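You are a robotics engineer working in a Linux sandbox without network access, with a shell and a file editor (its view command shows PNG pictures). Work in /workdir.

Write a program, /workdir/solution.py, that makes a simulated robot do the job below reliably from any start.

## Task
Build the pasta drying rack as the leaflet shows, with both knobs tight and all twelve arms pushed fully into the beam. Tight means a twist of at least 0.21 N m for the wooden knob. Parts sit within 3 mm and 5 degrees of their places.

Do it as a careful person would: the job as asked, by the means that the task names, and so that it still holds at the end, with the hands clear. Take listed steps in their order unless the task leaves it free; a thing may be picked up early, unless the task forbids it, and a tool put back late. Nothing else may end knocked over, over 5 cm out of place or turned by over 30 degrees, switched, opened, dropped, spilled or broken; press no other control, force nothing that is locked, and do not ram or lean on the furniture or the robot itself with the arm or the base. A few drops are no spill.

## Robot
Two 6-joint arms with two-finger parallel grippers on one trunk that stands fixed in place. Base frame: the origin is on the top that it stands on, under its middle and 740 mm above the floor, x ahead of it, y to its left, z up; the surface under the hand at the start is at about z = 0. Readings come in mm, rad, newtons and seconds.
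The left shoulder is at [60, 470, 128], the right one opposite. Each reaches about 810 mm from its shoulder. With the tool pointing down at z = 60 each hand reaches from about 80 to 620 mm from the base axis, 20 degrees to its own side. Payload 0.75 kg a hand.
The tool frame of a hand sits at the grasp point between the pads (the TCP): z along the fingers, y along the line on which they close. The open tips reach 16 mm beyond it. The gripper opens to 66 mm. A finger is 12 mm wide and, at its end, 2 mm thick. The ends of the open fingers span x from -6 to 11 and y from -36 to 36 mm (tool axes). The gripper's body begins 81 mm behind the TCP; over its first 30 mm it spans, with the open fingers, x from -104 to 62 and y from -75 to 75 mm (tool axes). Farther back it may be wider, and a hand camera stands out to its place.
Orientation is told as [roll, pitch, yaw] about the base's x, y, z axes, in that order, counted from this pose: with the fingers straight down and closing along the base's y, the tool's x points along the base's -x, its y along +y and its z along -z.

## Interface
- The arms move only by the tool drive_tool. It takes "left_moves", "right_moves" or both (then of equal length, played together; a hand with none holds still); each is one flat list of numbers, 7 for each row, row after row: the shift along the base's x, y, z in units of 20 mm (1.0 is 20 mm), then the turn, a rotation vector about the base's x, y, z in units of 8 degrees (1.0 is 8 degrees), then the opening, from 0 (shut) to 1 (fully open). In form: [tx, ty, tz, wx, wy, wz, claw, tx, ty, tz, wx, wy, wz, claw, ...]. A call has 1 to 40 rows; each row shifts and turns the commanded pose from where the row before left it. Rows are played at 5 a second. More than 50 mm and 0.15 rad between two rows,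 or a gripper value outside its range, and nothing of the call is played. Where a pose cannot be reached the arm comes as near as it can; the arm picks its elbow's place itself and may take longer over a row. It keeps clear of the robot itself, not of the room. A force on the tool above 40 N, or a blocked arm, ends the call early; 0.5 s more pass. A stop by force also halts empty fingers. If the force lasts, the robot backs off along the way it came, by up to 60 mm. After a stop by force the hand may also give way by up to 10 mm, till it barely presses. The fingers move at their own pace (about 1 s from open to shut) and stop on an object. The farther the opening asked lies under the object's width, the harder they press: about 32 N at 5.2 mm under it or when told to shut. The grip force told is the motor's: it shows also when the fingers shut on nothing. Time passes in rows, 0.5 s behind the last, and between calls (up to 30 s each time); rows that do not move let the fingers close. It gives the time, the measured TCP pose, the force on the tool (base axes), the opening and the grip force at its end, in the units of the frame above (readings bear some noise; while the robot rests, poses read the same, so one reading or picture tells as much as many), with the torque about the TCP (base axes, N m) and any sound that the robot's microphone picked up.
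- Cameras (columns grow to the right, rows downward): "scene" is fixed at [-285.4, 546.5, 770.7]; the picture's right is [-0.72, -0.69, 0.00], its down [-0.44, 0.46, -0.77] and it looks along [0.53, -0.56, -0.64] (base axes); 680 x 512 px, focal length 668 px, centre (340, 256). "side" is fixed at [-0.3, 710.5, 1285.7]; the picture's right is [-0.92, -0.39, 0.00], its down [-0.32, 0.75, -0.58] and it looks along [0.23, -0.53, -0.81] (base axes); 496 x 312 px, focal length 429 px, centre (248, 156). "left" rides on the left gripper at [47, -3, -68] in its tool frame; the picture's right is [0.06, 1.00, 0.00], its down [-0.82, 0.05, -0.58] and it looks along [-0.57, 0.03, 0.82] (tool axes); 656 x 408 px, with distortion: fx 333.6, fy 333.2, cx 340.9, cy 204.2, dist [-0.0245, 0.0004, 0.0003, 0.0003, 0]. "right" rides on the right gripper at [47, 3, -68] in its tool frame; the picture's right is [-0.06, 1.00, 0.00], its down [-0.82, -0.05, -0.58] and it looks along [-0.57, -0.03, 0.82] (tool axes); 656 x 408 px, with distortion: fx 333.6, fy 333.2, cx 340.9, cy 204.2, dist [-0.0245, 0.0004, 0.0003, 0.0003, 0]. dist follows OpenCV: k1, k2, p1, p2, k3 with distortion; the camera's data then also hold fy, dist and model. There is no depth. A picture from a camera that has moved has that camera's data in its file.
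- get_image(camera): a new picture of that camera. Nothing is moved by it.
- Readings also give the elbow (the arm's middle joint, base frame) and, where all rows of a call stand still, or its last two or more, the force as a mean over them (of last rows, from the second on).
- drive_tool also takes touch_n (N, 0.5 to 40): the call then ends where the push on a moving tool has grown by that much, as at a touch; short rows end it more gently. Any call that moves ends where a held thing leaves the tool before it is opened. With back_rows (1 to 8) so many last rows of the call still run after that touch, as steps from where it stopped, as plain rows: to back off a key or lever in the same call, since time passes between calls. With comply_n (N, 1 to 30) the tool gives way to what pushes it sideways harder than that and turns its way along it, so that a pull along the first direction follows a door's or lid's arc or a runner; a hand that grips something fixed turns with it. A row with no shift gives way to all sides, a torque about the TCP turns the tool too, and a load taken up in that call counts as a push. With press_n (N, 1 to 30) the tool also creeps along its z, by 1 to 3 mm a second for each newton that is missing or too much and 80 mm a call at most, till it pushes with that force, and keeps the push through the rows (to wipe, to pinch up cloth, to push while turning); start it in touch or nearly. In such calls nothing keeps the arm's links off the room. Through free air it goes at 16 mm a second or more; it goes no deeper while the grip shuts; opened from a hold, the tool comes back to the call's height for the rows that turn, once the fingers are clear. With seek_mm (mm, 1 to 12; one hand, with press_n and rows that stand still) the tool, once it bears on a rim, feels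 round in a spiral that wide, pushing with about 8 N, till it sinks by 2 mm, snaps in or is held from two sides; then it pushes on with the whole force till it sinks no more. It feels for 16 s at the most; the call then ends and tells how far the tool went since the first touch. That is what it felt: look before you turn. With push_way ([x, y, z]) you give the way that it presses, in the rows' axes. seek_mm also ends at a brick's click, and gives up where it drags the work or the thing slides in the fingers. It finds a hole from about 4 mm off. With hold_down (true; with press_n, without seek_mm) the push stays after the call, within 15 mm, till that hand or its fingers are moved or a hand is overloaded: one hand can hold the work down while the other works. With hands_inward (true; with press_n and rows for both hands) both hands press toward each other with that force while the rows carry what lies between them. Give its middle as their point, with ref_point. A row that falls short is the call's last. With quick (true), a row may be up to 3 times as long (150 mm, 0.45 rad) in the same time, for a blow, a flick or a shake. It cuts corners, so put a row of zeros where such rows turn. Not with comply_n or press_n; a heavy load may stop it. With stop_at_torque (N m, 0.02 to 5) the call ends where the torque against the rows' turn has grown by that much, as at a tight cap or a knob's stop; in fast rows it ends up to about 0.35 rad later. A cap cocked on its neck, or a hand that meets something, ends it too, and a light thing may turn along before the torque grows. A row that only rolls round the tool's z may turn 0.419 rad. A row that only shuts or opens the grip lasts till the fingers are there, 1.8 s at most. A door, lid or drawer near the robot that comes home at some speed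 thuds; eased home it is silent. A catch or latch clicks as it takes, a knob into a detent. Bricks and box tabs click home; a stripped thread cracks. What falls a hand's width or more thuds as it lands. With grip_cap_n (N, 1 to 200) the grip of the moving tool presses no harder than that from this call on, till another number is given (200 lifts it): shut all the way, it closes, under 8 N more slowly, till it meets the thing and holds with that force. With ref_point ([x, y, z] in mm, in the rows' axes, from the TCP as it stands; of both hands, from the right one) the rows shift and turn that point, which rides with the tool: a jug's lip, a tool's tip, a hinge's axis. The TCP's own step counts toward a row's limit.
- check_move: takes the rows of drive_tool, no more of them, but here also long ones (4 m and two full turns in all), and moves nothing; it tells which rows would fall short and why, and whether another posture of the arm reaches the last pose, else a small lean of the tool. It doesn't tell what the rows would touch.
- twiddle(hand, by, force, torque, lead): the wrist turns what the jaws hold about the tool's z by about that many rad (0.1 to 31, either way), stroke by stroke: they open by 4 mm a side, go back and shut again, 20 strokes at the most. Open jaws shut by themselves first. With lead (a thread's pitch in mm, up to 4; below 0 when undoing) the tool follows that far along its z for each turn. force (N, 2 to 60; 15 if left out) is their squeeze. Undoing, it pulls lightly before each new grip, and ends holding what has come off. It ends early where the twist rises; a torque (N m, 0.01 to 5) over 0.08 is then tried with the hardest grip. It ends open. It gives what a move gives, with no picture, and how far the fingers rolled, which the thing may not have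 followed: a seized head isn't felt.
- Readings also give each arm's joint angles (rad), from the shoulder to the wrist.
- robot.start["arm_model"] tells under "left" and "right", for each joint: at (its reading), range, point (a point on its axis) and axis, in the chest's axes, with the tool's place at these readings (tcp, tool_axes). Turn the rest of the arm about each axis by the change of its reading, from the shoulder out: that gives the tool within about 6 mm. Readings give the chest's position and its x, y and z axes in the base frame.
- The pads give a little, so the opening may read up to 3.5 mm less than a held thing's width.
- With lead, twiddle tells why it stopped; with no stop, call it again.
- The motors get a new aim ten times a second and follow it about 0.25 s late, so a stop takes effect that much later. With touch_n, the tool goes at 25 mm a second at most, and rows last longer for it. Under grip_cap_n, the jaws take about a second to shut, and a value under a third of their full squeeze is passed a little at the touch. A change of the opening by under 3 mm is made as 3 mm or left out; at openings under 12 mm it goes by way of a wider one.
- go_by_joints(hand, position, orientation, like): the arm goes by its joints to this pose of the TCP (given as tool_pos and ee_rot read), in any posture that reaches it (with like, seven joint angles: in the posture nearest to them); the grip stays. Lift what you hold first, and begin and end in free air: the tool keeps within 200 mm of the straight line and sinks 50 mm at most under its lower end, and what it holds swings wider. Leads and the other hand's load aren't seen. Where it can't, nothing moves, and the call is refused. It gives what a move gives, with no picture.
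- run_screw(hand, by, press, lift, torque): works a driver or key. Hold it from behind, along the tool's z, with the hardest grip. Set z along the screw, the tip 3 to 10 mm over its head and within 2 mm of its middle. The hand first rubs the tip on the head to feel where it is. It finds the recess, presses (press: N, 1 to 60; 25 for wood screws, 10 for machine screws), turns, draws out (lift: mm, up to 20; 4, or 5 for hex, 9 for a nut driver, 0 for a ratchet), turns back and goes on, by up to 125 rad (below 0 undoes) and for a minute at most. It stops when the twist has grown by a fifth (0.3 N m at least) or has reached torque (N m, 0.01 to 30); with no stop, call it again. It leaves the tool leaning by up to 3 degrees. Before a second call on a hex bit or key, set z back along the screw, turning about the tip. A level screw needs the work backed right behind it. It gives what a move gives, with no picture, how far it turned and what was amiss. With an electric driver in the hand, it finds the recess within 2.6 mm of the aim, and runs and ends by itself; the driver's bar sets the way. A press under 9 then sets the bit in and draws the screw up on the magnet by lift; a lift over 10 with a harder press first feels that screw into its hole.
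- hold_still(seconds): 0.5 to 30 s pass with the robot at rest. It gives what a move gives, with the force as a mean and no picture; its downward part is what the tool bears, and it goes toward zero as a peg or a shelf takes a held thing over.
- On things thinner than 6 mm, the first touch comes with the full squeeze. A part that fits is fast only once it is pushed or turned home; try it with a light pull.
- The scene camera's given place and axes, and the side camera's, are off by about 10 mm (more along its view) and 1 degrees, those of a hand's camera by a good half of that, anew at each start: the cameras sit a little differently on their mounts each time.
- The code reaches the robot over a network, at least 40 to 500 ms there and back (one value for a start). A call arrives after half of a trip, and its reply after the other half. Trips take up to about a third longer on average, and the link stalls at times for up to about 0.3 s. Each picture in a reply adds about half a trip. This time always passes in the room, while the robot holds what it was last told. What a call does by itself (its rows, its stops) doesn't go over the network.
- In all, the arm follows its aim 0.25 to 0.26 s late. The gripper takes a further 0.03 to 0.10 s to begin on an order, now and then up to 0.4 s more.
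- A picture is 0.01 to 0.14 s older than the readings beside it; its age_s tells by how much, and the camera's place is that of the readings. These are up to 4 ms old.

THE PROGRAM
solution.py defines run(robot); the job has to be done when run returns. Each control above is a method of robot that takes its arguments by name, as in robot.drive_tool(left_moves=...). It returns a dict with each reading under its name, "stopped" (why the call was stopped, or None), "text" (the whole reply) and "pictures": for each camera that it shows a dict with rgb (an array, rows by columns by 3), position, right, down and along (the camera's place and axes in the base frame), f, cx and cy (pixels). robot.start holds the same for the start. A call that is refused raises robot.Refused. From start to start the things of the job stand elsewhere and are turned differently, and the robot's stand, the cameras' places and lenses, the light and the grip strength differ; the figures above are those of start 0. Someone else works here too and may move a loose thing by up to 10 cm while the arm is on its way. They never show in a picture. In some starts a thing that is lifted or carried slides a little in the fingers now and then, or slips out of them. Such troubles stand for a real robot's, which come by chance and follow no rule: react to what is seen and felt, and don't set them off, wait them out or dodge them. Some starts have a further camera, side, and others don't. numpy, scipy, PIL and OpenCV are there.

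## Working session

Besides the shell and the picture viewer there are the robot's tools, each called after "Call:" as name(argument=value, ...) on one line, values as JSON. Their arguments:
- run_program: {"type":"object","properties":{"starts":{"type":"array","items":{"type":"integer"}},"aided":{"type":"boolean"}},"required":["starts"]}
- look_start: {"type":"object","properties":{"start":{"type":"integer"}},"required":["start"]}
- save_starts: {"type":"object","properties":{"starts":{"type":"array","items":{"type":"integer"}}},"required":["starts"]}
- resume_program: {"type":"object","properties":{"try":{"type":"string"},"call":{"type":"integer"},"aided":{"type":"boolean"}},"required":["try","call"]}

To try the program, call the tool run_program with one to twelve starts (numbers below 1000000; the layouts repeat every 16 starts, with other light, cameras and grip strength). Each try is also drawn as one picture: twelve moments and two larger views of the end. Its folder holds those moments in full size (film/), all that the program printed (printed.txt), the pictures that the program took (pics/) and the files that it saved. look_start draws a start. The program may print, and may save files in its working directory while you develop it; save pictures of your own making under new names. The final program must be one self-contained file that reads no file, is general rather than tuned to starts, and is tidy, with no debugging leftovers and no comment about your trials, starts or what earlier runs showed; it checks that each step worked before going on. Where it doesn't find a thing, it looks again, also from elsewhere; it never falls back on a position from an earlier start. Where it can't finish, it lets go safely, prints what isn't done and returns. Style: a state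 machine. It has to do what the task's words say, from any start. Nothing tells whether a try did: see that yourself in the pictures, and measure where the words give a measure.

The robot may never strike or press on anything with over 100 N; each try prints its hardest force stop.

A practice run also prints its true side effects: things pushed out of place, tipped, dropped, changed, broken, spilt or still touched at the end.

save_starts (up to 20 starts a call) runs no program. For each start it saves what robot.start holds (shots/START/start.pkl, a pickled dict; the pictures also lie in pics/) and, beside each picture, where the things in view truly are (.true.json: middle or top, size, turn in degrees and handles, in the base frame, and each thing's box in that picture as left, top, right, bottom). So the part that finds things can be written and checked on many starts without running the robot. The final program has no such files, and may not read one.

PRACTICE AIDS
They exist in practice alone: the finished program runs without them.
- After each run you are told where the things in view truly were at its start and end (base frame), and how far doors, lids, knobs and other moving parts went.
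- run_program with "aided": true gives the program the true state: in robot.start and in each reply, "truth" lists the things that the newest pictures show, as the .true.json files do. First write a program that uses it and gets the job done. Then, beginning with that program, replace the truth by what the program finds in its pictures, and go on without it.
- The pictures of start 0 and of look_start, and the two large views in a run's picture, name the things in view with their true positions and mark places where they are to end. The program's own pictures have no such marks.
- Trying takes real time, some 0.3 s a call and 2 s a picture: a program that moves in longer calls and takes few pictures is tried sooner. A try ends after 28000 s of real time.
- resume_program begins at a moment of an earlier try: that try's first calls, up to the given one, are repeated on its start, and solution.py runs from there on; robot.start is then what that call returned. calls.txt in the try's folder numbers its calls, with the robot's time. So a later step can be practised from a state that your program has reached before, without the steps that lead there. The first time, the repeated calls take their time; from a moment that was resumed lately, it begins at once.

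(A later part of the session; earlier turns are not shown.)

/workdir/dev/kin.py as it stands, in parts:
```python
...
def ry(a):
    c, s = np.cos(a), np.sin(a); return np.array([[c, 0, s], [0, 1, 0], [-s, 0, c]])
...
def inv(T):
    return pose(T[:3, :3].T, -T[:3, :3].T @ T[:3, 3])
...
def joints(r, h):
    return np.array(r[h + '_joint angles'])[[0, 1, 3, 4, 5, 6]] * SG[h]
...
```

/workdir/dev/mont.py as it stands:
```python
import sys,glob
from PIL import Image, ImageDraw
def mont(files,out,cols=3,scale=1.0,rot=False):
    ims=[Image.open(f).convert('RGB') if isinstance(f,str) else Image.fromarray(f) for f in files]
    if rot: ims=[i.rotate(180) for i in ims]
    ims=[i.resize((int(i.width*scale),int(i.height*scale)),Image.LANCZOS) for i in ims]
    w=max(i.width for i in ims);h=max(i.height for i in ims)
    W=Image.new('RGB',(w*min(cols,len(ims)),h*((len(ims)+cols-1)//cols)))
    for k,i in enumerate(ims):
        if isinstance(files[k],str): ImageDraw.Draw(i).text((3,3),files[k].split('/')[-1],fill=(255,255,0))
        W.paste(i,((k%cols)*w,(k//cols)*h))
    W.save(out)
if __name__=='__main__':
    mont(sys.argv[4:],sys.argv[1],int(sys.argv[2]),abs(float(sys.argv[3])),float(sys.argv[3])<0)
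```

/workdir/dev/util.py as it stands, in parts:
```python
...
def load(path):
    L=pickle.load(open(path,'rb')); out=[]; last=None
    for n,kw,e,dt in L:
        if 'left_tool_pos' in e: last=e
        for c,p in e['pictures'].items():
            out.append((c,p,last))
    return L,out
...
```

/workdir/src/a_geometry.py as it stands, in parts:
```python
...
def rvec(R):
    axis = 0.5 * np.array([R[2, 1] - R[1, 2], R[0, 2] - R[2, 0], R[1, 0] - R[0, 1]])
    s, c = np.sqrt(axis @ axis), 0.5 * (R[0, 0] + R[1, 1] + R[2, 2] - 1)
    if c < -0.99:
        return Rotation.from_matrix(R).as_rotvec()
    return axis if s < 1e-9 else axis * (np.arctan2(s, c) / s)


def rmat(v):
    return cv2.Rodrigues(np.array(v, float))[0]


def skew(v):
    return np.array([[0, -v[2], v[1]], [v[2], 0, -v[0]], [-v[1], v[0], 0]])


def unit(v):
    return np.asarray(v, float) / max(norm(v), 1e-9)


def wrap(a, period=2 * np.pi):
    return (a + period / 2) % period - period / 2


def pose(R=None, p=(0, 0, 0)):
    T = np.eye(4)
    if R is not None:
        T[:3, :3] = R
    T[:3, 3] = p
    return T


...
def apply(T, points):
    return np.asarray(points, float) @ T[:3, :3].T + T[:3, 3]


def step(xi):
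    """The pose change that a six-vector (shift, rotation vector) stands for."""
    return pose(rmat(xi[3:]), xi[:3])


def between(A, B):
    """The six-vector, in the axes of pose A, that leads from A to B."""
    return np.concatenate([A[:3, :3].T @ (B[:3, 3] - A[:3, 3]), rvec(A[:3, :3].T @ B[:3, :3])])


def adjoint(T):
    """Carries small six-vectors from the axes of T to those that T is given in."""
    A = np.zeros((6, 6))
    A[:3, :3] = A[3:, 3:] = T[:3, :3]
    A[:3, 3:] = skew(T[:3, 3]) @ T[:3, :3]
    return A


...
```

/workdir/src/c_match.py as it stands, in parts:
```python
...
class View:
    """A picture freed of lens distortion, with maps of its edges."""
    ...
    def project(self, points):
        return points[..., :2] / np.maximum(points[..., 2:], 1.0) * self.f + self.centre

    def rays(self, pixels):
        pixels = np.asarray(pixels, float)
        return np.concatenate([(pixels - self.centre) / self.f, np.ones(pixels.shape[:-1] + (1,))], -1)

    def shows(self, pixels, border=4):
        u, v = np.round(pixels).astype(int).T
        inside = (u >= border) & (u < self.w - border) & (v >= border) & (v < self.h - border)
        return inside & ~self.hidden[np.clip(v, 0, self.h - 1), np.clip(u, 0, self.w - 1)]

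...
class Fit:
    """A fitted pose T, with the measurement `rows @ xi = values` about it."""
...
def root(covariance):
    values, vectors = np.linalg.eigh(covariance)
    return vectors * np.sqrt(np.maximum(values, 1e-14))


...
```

View /workdir/tmp/m.png

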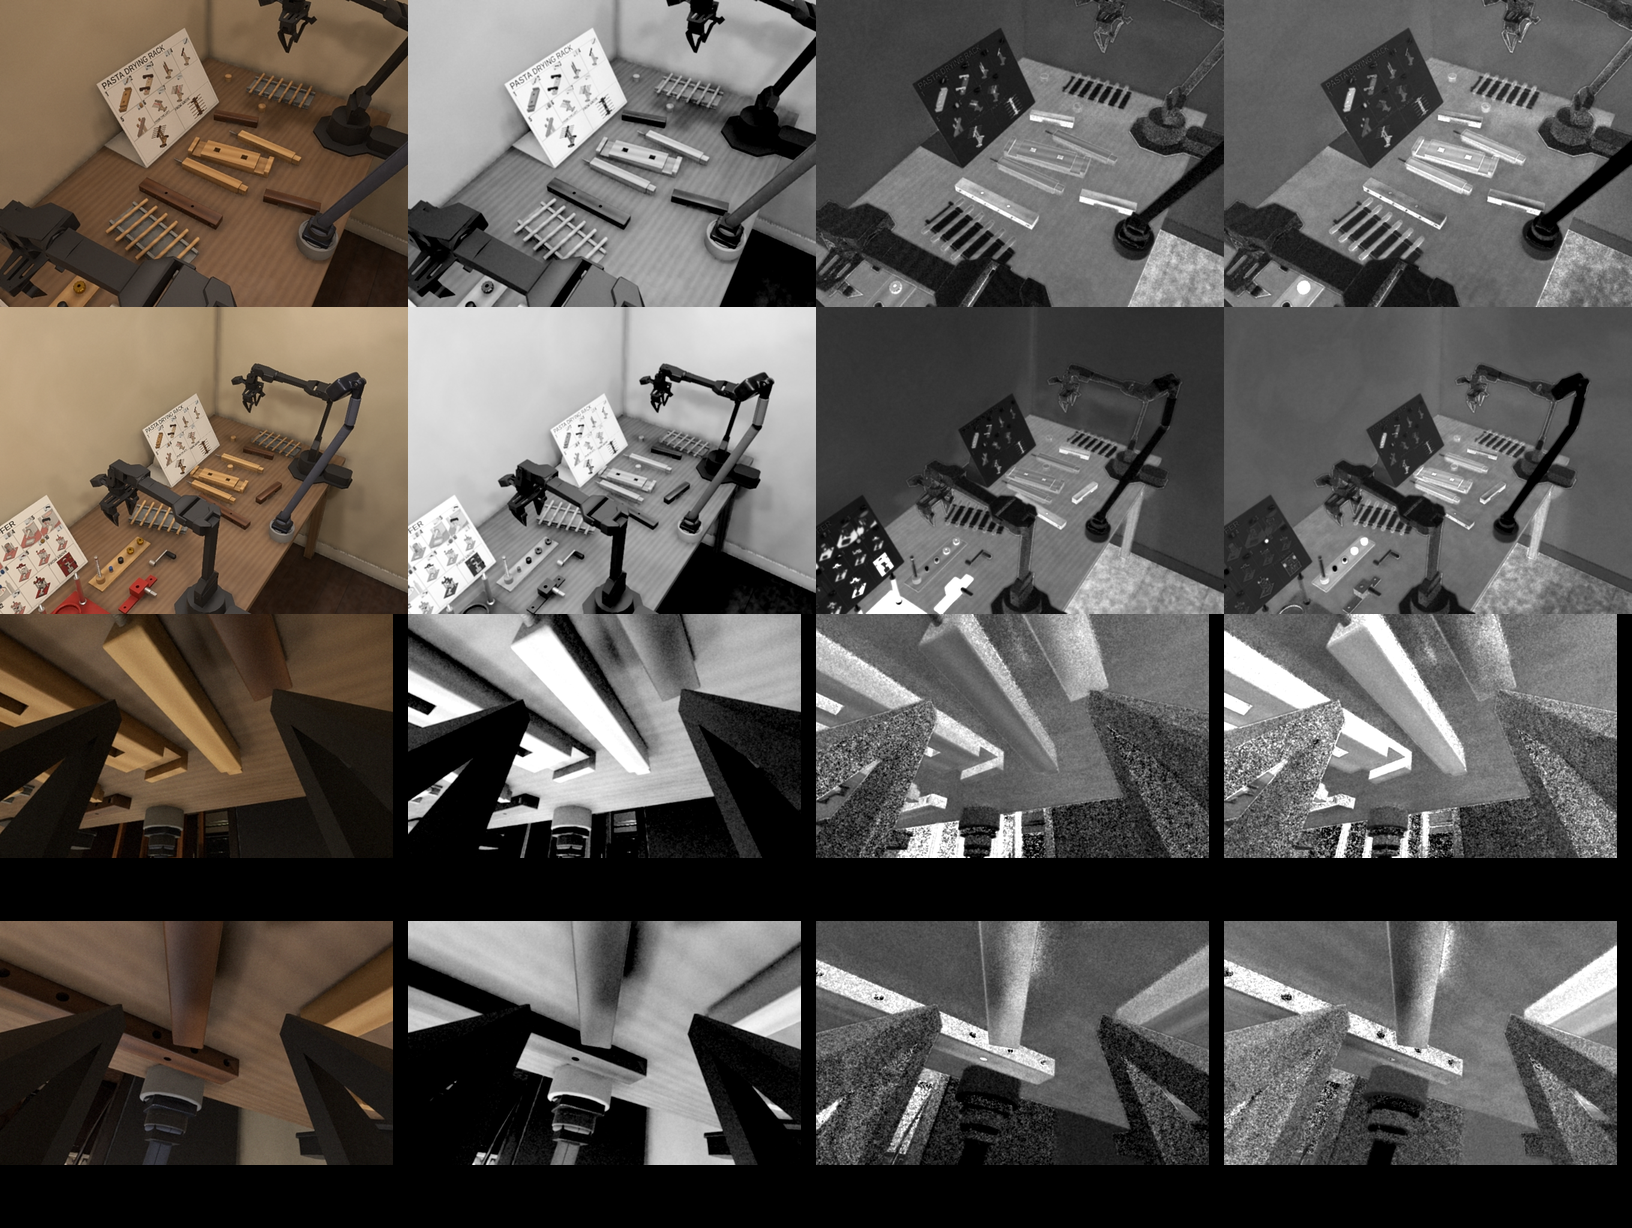

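```bash
cd /workdir; cat > src/d_arm.py <<'E'
from c_match import *  # dev


# ---------------------------------------------------------------- an arm's kinematics, from its shoulder

AXES = np.array([EZ, EY, EY, EX, EY, EX])
CROSS = np.array([skew(axis) for axis in AXES])
OFFSETS = np.array([(0, 0, 0), (0, 0, 0), (59.55, 0, 300), (300, 0, 0), (0, 0, 0), (0, 0, 0)])
FLANGE = pose(ry(np.pi / 2), (199.7, 0, 0))
LOW = np.array([-2.9, -1.6, 0.62, -2.9, 0.25, -2.9])
HIGH = np.array([2.9, 1.17, 2.95, 2.9, 2.12, 2.9])


def links(q):
    """The poses of the six links, for one posture or a stack of them."""
    angle = (np.asarray(q) - [0, 0, np.pi / 2, 0, 0, 0])[..., None, None]
    T = np.zeros(angle.shape[:-2] + (4, 4))
    T[..., :3, :3] = np.eye(3) + np.sin(angle) * CROSS + (1 - np.cos(angle)) * (CROSS @ CROSS)
    T[..., :3, 3], T[..., 3, 3] = OFFSETS, 1
    for j in range(1, 6):
        T[..., j, :, :] = T[..., j - 1, :, :] @ T[..., j, :, :]
    return T


def fk(q):
    return links(q)[..., 5, :, :] @ FLANGE


def ik(T):
    """The elbow-up posture with the wrist bent forward, for one tool pose or a stack of them."""
    x, y, z = np.moveaxis(T[..., :3, 3] - FLANGE[0, 3] * T[..., :3, 2], -1, 0)
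    upper, fore, crank = norm(OFFSETS[2]), norm(OFFSETS[3]), np.arctan2(OFFSETS[2, 0], OFFSETS[2, 2])
    bend = np.arccos(np.clip((x * x + y * y + z * z - upper ** 2 - fore ** 2) / (2 * upper * fore), -1, 1))
    lean = np.arctan2(np.hypot(x, y), z) - np.arctan2(fore * np.sin(bend), upper + fore * np.cos(bend))
    q = np.stack([np.arctan2(y, x), lean - crank, bend + crank] + [0 * x] * 3, -1)
    M = np.swapaxes(links(q)[..., 2, :3, :3], -1, -2) @ T[..., :3, :3] @ FLANGE[:3, :3].T
    q[..., 3] = np.arctan2(M[..., 1, 0], -M[..., 2, 0])
    q[..., 4] = np.arccos(np.clip(M[..., 0, 0], -1, 1))
    q[..., 5] = np.arctan2(M[..., 0, 1], M[..., 0, 2])
    return q


def leeway(q):
    """How far the joint nearest to the end of its range is from there."""
    return np.minimum(q - LOW, HIGH - q).min(-1)


def jacobian(q):
    """How the tool moves, in its own axes, with each joint."""
    L = links(q)
    tool = L[5] @ FLANGE
    axes = np.einsum('jab,jb->ja', L[:, :3, :3], AXES)
    return np.concatenate([np.cross(axes, tool[:3, 3] - L[:, :3, 3]) @ tool[:3, :3], axes @ tool[:3, :3]], 1).T
E
cat > dev/t9.py <<'E'
from util import *
from d_arm import *
from scipy.optimize import least_squares
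D=[]
for f in ('003_start6','003_start12','003_start1','003_start3'):
    L=pickle.load(open(f'/workdir/runs/{f}/log.pkl','rb'))
    for h in ('left','right'):
        last=None; way=None
        for n,kw,e,dt in L:
            if 'left_tool_pos' not in e: continue
            if last is not None and kw.get(h+'_moves') is not None:
                rows=np.array(kw[h+'_moves']).reshape(-1,7)
                q0,q1=kin.joints(last,h),kin.joints(e,h)
                if e['stopped'] or 'out of reach' in e['text']: way=None
                elif np.abs(rows[:,:6]).max()>0:
                    R=np.eye(3)
                    for r in rows: R=rmat(r[3:6]*8*DEG)@R
                    w=np.sign(q1-q0) if np.abs(q1-q0).min()>.01 else None
                    if way is not None and w is not None: D.append((q0,way,q1,w,rows[:,:3].sum(0)*20,R,f+h))
                    way=w
            elif e['stopped']: way=None
            last=e
print(len(D))
def grav(q):
    L=links(q); ax=np.einsum('jab,jb->ja',L[:,:3,:3],AXES); o=L[:,:3,3]
    T=L[5]@FLANGE
    pts=[(o[2],2),(o[3],3),(apply(T,[0,0,-110]),6)]
    G=[np.cross(ax,p-o)[:,2]*(np.arange(6)<n)/300 for p,n in pts]
    return np.array(G)
pre=[(grav(d[0]),grav(d[2])) for d in D]
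def lead(p,G,w):
    g=np.array([p[0],p[1],1])@G
    return DEG*(np.r_[0,p[2:6],0]*g+w*(p[6:12]+p[12]*np.abs(np.r_[0,p[2:6],0]*g)))
def res(p):
    o=[]
    for (q0,w0,q1,w1,dp,R,_),(G0,G1) in zip(D,pre):
        A=fk(q0+lead(p,G0,w0)); A=pose(R@A[:3,:3],A[:3,3]+dp)
        o.append(wrap(ik(A)-q1-lead(p,G1,w1))/DEG)
    return np.ravel(o)
s=least_squares(res,[1,1,.3,.3,.3,.3,.2,.7,.5,.2,.35,.3,0],loss='cauchy',f_scale=.1)
print(s.x); r=res(s.x).reshape(-1,6); print(np.median(np.abs(r),0)*1.48, np.percentile(np.abs(r),90,axis=0))
for k in sorted({d[6] for d in D}):
    m=np.array([d[6]==k for d in D]); dw=np.array([d[3]-d[1] for d in D])[m]
    print(k,m.sum(),np.median(np.abs(r[m]),0)*1.48,np.array([np.median((r[m][:,j]/dw[:,j].clip(-2,2).astype(float).__add__(1e-9))[dw[:,j]!=0]) if (dw[:,j]!=0).any() else 0 for j in range(6)]))
E
cd dev; python3 t9.py
```

```text
155
[ 0.82 -0.06  0.57  0.45  1.52  0.2   0.07  0.3   0.27  0.1   0.2   0.18  0.41]
[0.27 0.32 0.53 0.25 0.39 0.39] [0.5  0.66 1.07 0.56 0.68 0.8 ]
003_start12left 22 [0.36 0.34 0.61 0.28 0.46 0.5 ] [-0.06 -0.01  0.05 -0.04 -0.1   0.09]
003_start12right 22 [0.2  0.25 0.4  0.19 0.52 0.44] [-0.04 -0.04 -0.1   0.01 -0.02 -0.16]
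003_start1left 13 [0.32 0.4  0.67 0.34 0.39 0.6 ] [ 0.14 -0.01 -0.15  0.05  0.   -0.13]
003_start1right 10 [0.26 0.25 0.33 0.39 0.54 0.39] [ 0.13  0.01 -0.08  0.03  0.1  -0.15]
003_start3left 24 [0.21 0.33 0.44 0.27 0.29 0.24] [-0.04  0.06  0.11  0.07 -0.02  0.06]
003_start3right 11 [0.12 0.26 0.09 0.39 0.23 0.3 ] [ 0.07 -0.04 -0.   -0.08 -0.01 -0.16]
003_start6left 25 [0.15 0.24 0.77 0.23 0.49 0.33] [-0.    0.03  0.18  0.04  0.03 -0.11]
003_start6right 28 [0.41 0.38 0.4  0.16 0.4  0.38] [-0.03  0.06  0.02  0.02  0.06 -0.02]
```

```bash
cd /workdir/dev; cat > t12.py <<'E'
from util import *
from d_arm import *
o=pickle.load(open('/workdir/runs/004_start10/out.pkl','rb'))
q0=o[0][2]
for i,(h,tag,q,T,j,F,M,c) in enumerate(o[:88]):
    if tag in('j3','j5'): continue
    if tag[0]=='j':
        k=int(tag[1]); print(tag,'%.1f:%.2f'%((q-q0)[k]/DEG,(j-q0)[k]/DEG),end=' ')
    else: print('\n',tag,(q-q0)/DEG,(j-q)/DEG,T[:3,3]-kin.fk(h,q)[:3,3],F,end='')
E
python3 t12.py
```

```text
 far [0. 0. 0. 0. 0. 0.] [ 0.22 -0.53  1.13 -0.4  -0.13  0.34] [-4.  -2.5 -2. ] [-6.7, -6.0, 0.5]
 wait [0. 0. 0. 0. 0. 0.] [ 0.22 -0.53  1.13 -0.4  -0.24  0.45] [-3.8 -2.5 -2. ] [-6.1, -5.6, 0.1]
 wait [0. 0. 0. 0. 0. 0.] [ 0.22 -0.18  1.08 -0.4  -0.24  0.45] [-3.5 -2.2 -3.2] [-10.1, -9.5, -1.9]j0 0.5:0.74 j0 1.0:1.14 j0 1.5:1.54 j0 2.0:2.06 j0 1.7:2.06 j0 1.4:1.83 j0 1.1:1.54 j0 0.8:1.43 j0 0.4:0.74 j0 0.0:0.45 j1 0.5:-0.12 j1 1.0:0.51 j1 1.5:1.02 j1 2.0:1.48 j1 1.7:1.59 j1 1.4:1.59 j1 1.1:1.59 j1 0.8:1.59 j1 0.4:1.31 j1 0.0:1.31 j2 0.5:0.68 j2 1.0:1.36 j2 1.5:1.65 j2 2.0:2.17 j2 1.7:2.34 j2 1.4:2.34 j2 1.1:2.17 j2 0.8:1.65 j2 0.4:1.25 j2 0.0:0.85 j4 0.5:-0.07 j4 1.0:0.33 j4 1.5:0.96 j4 2.0:1.48 j4 1.7:1.48 j4 1.4:1.25 j4 1.1:1.25 j4 0.8:1.08 j4 0.4:0.45 j4 0.0:0.33 
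 rand [-0.09 -0.14 -0.28 -0.    0.42 -0.09] [ 0.31  0.53  0.95 -0.52 -0.66  0.31] [-2.7  -1.67 -8.96] [1.8, 2.4, -4.0]
 rand [-0.23 -0.3   0.2  -0.    0.1  -0.23] [ 0.34  0.69  0.47 -0.52 -0.23  0.34] [-2.42 -0.56 -7.75] [6.7, 6.8, -0.9]
 rand [-0.1   1.38 -1.7  -0.    0.32 -0.1 ] [ 0.21 -0.48  1.46 -0.52 -0.44  0.21] [-3.82 -3.39 -2.59] [-9.8, -8.9, -1.2]
 rand [ 0.21 -1.03  1.63  0.   -0.6   0.21] [ 0.02  0.9   0.42 -0.52 -0.27  0.02] [-0.34 -2.61 -9.67] [11.7, 11.0, -0.7]
 rand [ 0.72 -1.08  2.75  0.   -1.67  0.72] [ 0.02  0.9   0.33 -0.52 -0.06 -0.09] [-0.2  -2.92 -8.92] [11.4, 10.2, -0.6]
 rand [ 0.05 -0.61  1.25  0.   -0.63  0.05] [ 0.29  0.43  1.44 -0.52 -0.7   0.4 ] [ -3.97  -2.72 -10.53] [-3.2, -2.7, -4.9]
 rand [ 0.23  0.8  -1.21  0.    0.4   0.23] [ 0.11 -0.59  1.48 -0.52 -0.65  0.22] [-2.65 -3.37 -2.59] [-9.3, -9.1, -2.4]
 rand [-0.69  0.34 -0.83 -0.    0.49 -0.69] [ 0.4  -0.06  0.76 -0.57 -0.45  0.63] [-2.77 -0.34 -3.71] [-3.0, -2.4, -1.2]
 rand [-0.27  0.72 -0.58 -0.   -0.14 -0.27] [ 0.21 -0.44  0.51 -0.57  0.07  0.32] [-2.11 -1.88  0.57] [-1.4, -2.3, 2.1]
 rand [ 0.15 -0.8   1.11  0.   -0.32  0.15] [ 0.3   1.07  0.02 -0.57  0.19  0.3 ] [-1.01 -0.77 -9.08] [11.4, 10.9, -0.5]
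 rand [ 0.27 -0.63  1.14  0.   -0.52  0.27] [ 0.24  0.9   0.22 -0.57  0.05  0.36] [-1.76 -1.56 -8.26] [11.7, 10.6, -0.2]
 rand [-0.1   0.33 -0.82 -0.    0.49 -0.1 ] [ 0.44 -0.06  1.16 -0.57 -0.45  0.73] [-4.56 -1.56 -5.12] [-7.6, -5.9, -3.5]
 rand [ 0.17 -0.61  0.36  0.    0.25  0.17] [ 0.16  0.82 -0.02 -0.57 -0.09  0.45] [ 0.32 -0.18 -6.64] [8.5, 7.6, 0.0]
 rand [-0.95 -0.15 -0.96 -0.    1.11 -0.95] [ 0.49  0.43  1.12 -0.57 -0.44  0.66] [-4.17 -1.46 -8.86] [-4.7, -3.6, -4.5]
 rand [-0.17  1.1  -2.01 -0.    0.91 -0.17] [ 0.28 -0.48  1.37 -0.57 -0.17  0.28] [-4.58 -3.73 -2.76] [-9.1, -8.9, -0.7]
 rand [ 0.62  0.17 -1.83  0.    1.66  0.62] [ 0.29  0.45  1.19 -0.57 -0.59  0.29] [-3.14 -2.63 -9.34] [-3.2, -2.8, -4.2]
 rand [-0.13  1.63 -2.94 -0.    1.32 -0.13] [ 0.59 -0.43  1.38 -0.57 -0.18  0.87] [-5.71 -1.96 -3.13] [-8.9, -9.3, -0.8]
 rand [ 0.41 -0.82  0.8   0.    0.02  0.41] [ 0.1   1.09  0.28 -0.57 -0.09  0.22] [ -0.77  -1.98 -10.13] [11.8, 12.1, -0.8]
 rand [ 0.58 -0.6   0.63  0.   -0.03  0.58] [ 0.16  0.82  0.51 -0.57 -0.04  0.28] [-1.65 -2.78 -9.32] [8.0, 7.9, 0.0]
 rand [-0.66 -0.07  0.65 -0.   -0.57 -0.66] [ 0.31  0.29  0.49 -0.57 -0.18  0.6 ] [-2.08 -1.06 -4.85] [7.5, 6.6, 2.0]
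 rand [-0.27 -1.24  0.61 -0.    0.62 -0.27] [ 0.1   1.23  0.52 -0.57 -0.46  0.21] [ -0.65  -2.12 -12.76] [6.3, 5.2, -4.4]
 rand [ 0.28 -0.04  0.28  0.   -0.23  0.28] [ 0.17  0.03  0.86 -0.57 -0.01  0.22] [-2.82 -3.72 -4.17] [-4.6, -5.2, -0.9]
 rand [-0.06  1.45 -2.86 -0.    1.42 -0.06] [ 0.4  -0.42  1.19 -0.57 -0.57  0.57] [-3.73 -1.48 -2.53] [-10.1, -8.8, -1.9]
 rand [ 0.77 -1.33  1.61  0.   -0.28  0.77] [ 0.26  1.15  0.04 -0.57  0.15  0.37] [-0.89 -0.91 -9.23] [11.9, 10.7, -0.5]
 rand [-0.56 -0.16 -1.19 -0.    1.35 -0.56] [ 0.49 -0.02  1.06 -0.57 -0.5   0.78] [-4.12 -0.93 -4.69] [-8.3, -7.6, -3.3]
```

```bash
cd /workdir; cat > src/e_belief.py <<'E'
from d_arm import *  # dev


# ---------------------------------------------------------------- what is known of where things are

class Node:
    """An estimated pose, given in the axes of its parent (or of the base frame)."""

    def __init__(self, T, parent=None):
        self.T, self.parent, self.index = T, parent, None

    def motion(self):
        return np.eye(6)

    def nudge(self, xi):
        self.T = self.T @ step(xi)

    @property
    def world(self):
        return self.T if self.parent is None else self.parent.world @ self.T

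    @property
    def place(self):
        return self.world[:3, 3]


class Linkage(Node):
    """An arm from shoulder to tool. What is estimated is how far its joint readings are off."""

    def __init__(self, parent):
        super().__init__(np.eye(4), parent)
        self.q, self.offsets = np.zeros(6), np.zeros(6)

    def read(self, q):
        self.q, self.T = q, fk(q + self.offsets)

    def motion(self):
        return jacobian(self.q + self.offsets)

    def nudge(self, xi):
        self.offsets = self.offsets + xi
        self.read(self.q)


class Belief:
    """One Kalman filter over a tree of poses: arms, cameras and parts."""

    def __init__(self):
        self.nodes, self.P = [], np.zeros((0, 0))

    def add(self, node, covariance):
        node.index = slice(len(self.P), len(self.P) + 6)
        self.nodes.append(node)
        self.P = np.pad(self.P, (0, 6))
        self.loosen(node, covariance)
        return node

    def loosen(self, node, covariance):
        self.P[node.index, node.index] += covariance

    def fade(self, node, keep, covariance):
        """Forgets part of what is known of a node, towards the given covariance."""
        self.P[node.index] *= keep
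        self.P[:, node.index] *= keep
        self.loosen(node, (1 - keep ** 2) * covariance)

    def reset(self, node, T, covariance, parent=None):
        node.T, node.parent = T, parent
        self.fade(node, 0.0, covariance)

    def locate(self, node):
        """A node's pose in the base frame, and how it moves with the state."""
        if node is None:
            return np.eye(4), np.zeros((6, len(self.P)))
        T, J = self.locate(node.parent)
        J = adjoint(inv(node.T)) @ J
        J[:, node.index] += node.motion()
        return T @ node.T, J

    def relative(self, origin, node):
        (A, JA), (B, JB) = self.locate(origin), self.locate(node)
        T = inv(A) @ B
        return T, JB - adjoint(inv(T)) @ JA

    def predict(self, origin, node):
        T, J = self.relative(origin, node)
        return T, J @ self.P @ J.T

    def attach(self, node, parent):
        """From now on the node rides with another parent."""
        T, J = self.relative(parent, node)
        node.T, node.parent = pose(rmat(rvec(T[:3, :3])), T[:3, 3]), parent
        self.P[node.index] = J @ self.P
        self.P[:, node.index] = self.P @ J.T

    def innovation(self, origin, node, fit, noise):
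        T, J = self.relative(origin, node)
        axes, rows = np.linalg.qr(fit.rows)
        H = rows @ J
        return H, axes.T @ fit.values - rows @ between(fit.T, T), np.eye(len(H)) + rows @ noise @ rows.T + H @ self.P @ H.T

    def surprise(self, origin, node, fit, noise):
        """The squared Mahalanobis distance of a measurement from what is expected."""
        _, miss, S = self.innovation(origin, node, fit, noise)
        return float(miss @ np.linalg.solve(S, miss))

    def measure(self, origin, node, fit, noise):
        H, miss, S = self.innovation(origin, node, fit, noise)
        gain = np.linalg.solve(S, H @ self.P).T
        change = gain @ miss
        self.P -= gain @ S @ gain.T
        self.P = (self.P + self.P.T) / 2 + np.diag((0.03 * change) ** 2)   # room for the error of linearising
        for each in self.nodes:
            each.nudge(change[each.index])

    def tell(self, origin, node, T, covariance):
        """Takes in that the node is at pose T from the origin."""
        self.measure(origin, node, Fit(T, np.linalg.inv(root(covariance)), np.zeros(6)), np.zeros((6, 6)))


def turned(covariance, R):
    """A pose covariance given in outer axes, in those of a thing whose orientation is R."""
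    A = adjoint(pose(R.T))
    return A @ covariance @ A.T
E
cat > dev/t13.py <<'E'
from util import *
from scipy.optimize import least_squares
ims=[]
for s in range(16):
    st=pickle.load(open(f'/workdir/shots/{s}/start.pkl','rb'))
    v=View(st['pictures']['scene']); T=v.given
    X,Y=np.meshgrid(np.arange(60,560,6.),np.arange(-560,300,6.),indexing='ij')
    pc=apply(inv(T),np.stack([X,Y,0*X],-1).reshape(-1,3)); px=v.project(pc); ok=v.shows(px)
    lg=np.log(v.smooth+4); u,w=np.round(px[ok]).astype(int).T
    c=lg[w,u]; ref=np.median(c[c[:,0]-c[:,2]>.25],0); d=lg-ref
    L,a=d.mean(2),d[...,0]-d[...,2]
    m=((L>.35)&(a<-.28)).astype(np.uint8)
    m=cv2.morphologyEx(m,cv2.MORPH_CLOSE,np.ones((3,3)));m=cv2.morphologyEx(m,cv2.MORPH_OPEN,np.ones((3,3)))
    cs=max(cv2.findContours(m,cv2.RETR_EXTERNAL,cv2.CHAIN_APPROX_NONE)[0],key=cv2.contourArea)
    P=cv2.approxPolyDP(cv2.convexHull(cs),4,True)[:,0]
    im=v.rgb.copy(); im[m>0,2]=255; cv2.polylines(im,[P],True,(255,0,0)); ims.append(im)
    r=v.rays(P)@T[:3,:3].T; g=T[:3,3]-r*T[2,3]/r[:,2:]
    o=np.argsort(g[:,0]); A,B=sorted(g[o[:2]],key=lambda p:p[1]); e=unit(B-A); n=np.cross(e,EZ)
    tops=[]
    for k,C in zip(sorted(o[-2:],key=lambda k:g[k,1]),(A,B)):
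        p=T[:3,3]+r[k]*((C-T[:3,3])@e)/(r[k]@e); tops.append([(p-C)@n,p[2]])
    print(s,(A+B)[:2]/2,'%.0f %.1f'%(norm(A-B),np.degrees(np.arctan2(n[1],n[0]))),np.ravel(tops),np.median(L[m>0]),np.median(a[m>0]))
mont(ims,'/workdir/tmp/m.png',4,.5)
E
cd dev; python3 t13.py
```

```text
0 [ 483.26 -123.86] 416 2.3 [149.75 258.29 154.66 256.24] 0.72650373 -0.39969182
1 [ 479.49 -127.79] 422 0.3 [154.49 259.43 159.48 255.65] 0.722909 -0.38209867
2 [ 543.2  -214.48] 423 -3.7 [151.04 257.5  148.79 257.31] 0.74739325 -0.40448976
3 [ 482.96 -106.57] 415 -0.6 [146.77 258.6  147.37 256.72] 0.73749036 -0.40826178
4 [ 573.1 -209.8] 433 -0.4 [151.19 265.   148.75 263.34] 0.7124448 -0.39756012
5 [591.1  684.72] 327 -1.1 [ 144.17  273.58 -264.04  587.76] 0.7891794 -0.41505623
6 [ 553.62 -129.97] 429 1.6 [195.44 229.24 147.56 269.82] 0.70847875 -0.3677535
7 [ 571.29 -174.83] 422 -0.1 [148.35 265.2  151.86 263.53] 0.65846634 -0.3964224
8 [ 534.38 -147.15] 419 -0.8 [143.34 265.19 143.06 262.8 ] 0.74063635 -0.3993461
9 [ 528.57 -135.19] 406 -0.2 [146.99 254.17 149.11 254.08] 0.65822566 -0.38963342
10 [494.89 690.11] 158 -1.7 [ 41.26 378.86  55.03 374.05] 0.6991323 -0.41024876
11 [ 516.39 -157.32] 408 -2.0 [146.49 255.48 140.88 259.72] 0.73199606 -0.40105867
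12 [ 506.43 -174.24] 407 -0.5 [144.21 256.15 144.53 258.88] 0.70944774 -0.40306997
13 [ 511.11 -150.82] 420 -2.4 [149.81 262.71 143.79 264.56] 0.72790927 -0.4056015
14 [561.59 -88.4 ] 423 -3.5 [143.18 271.29 145.43 268.22] 0.66390115 -0.38846397
15 [ 561.28 -179.58] 416 0.2 [144.12 262.11 146.77 261.58] 0.6810562 -0.3746543
```

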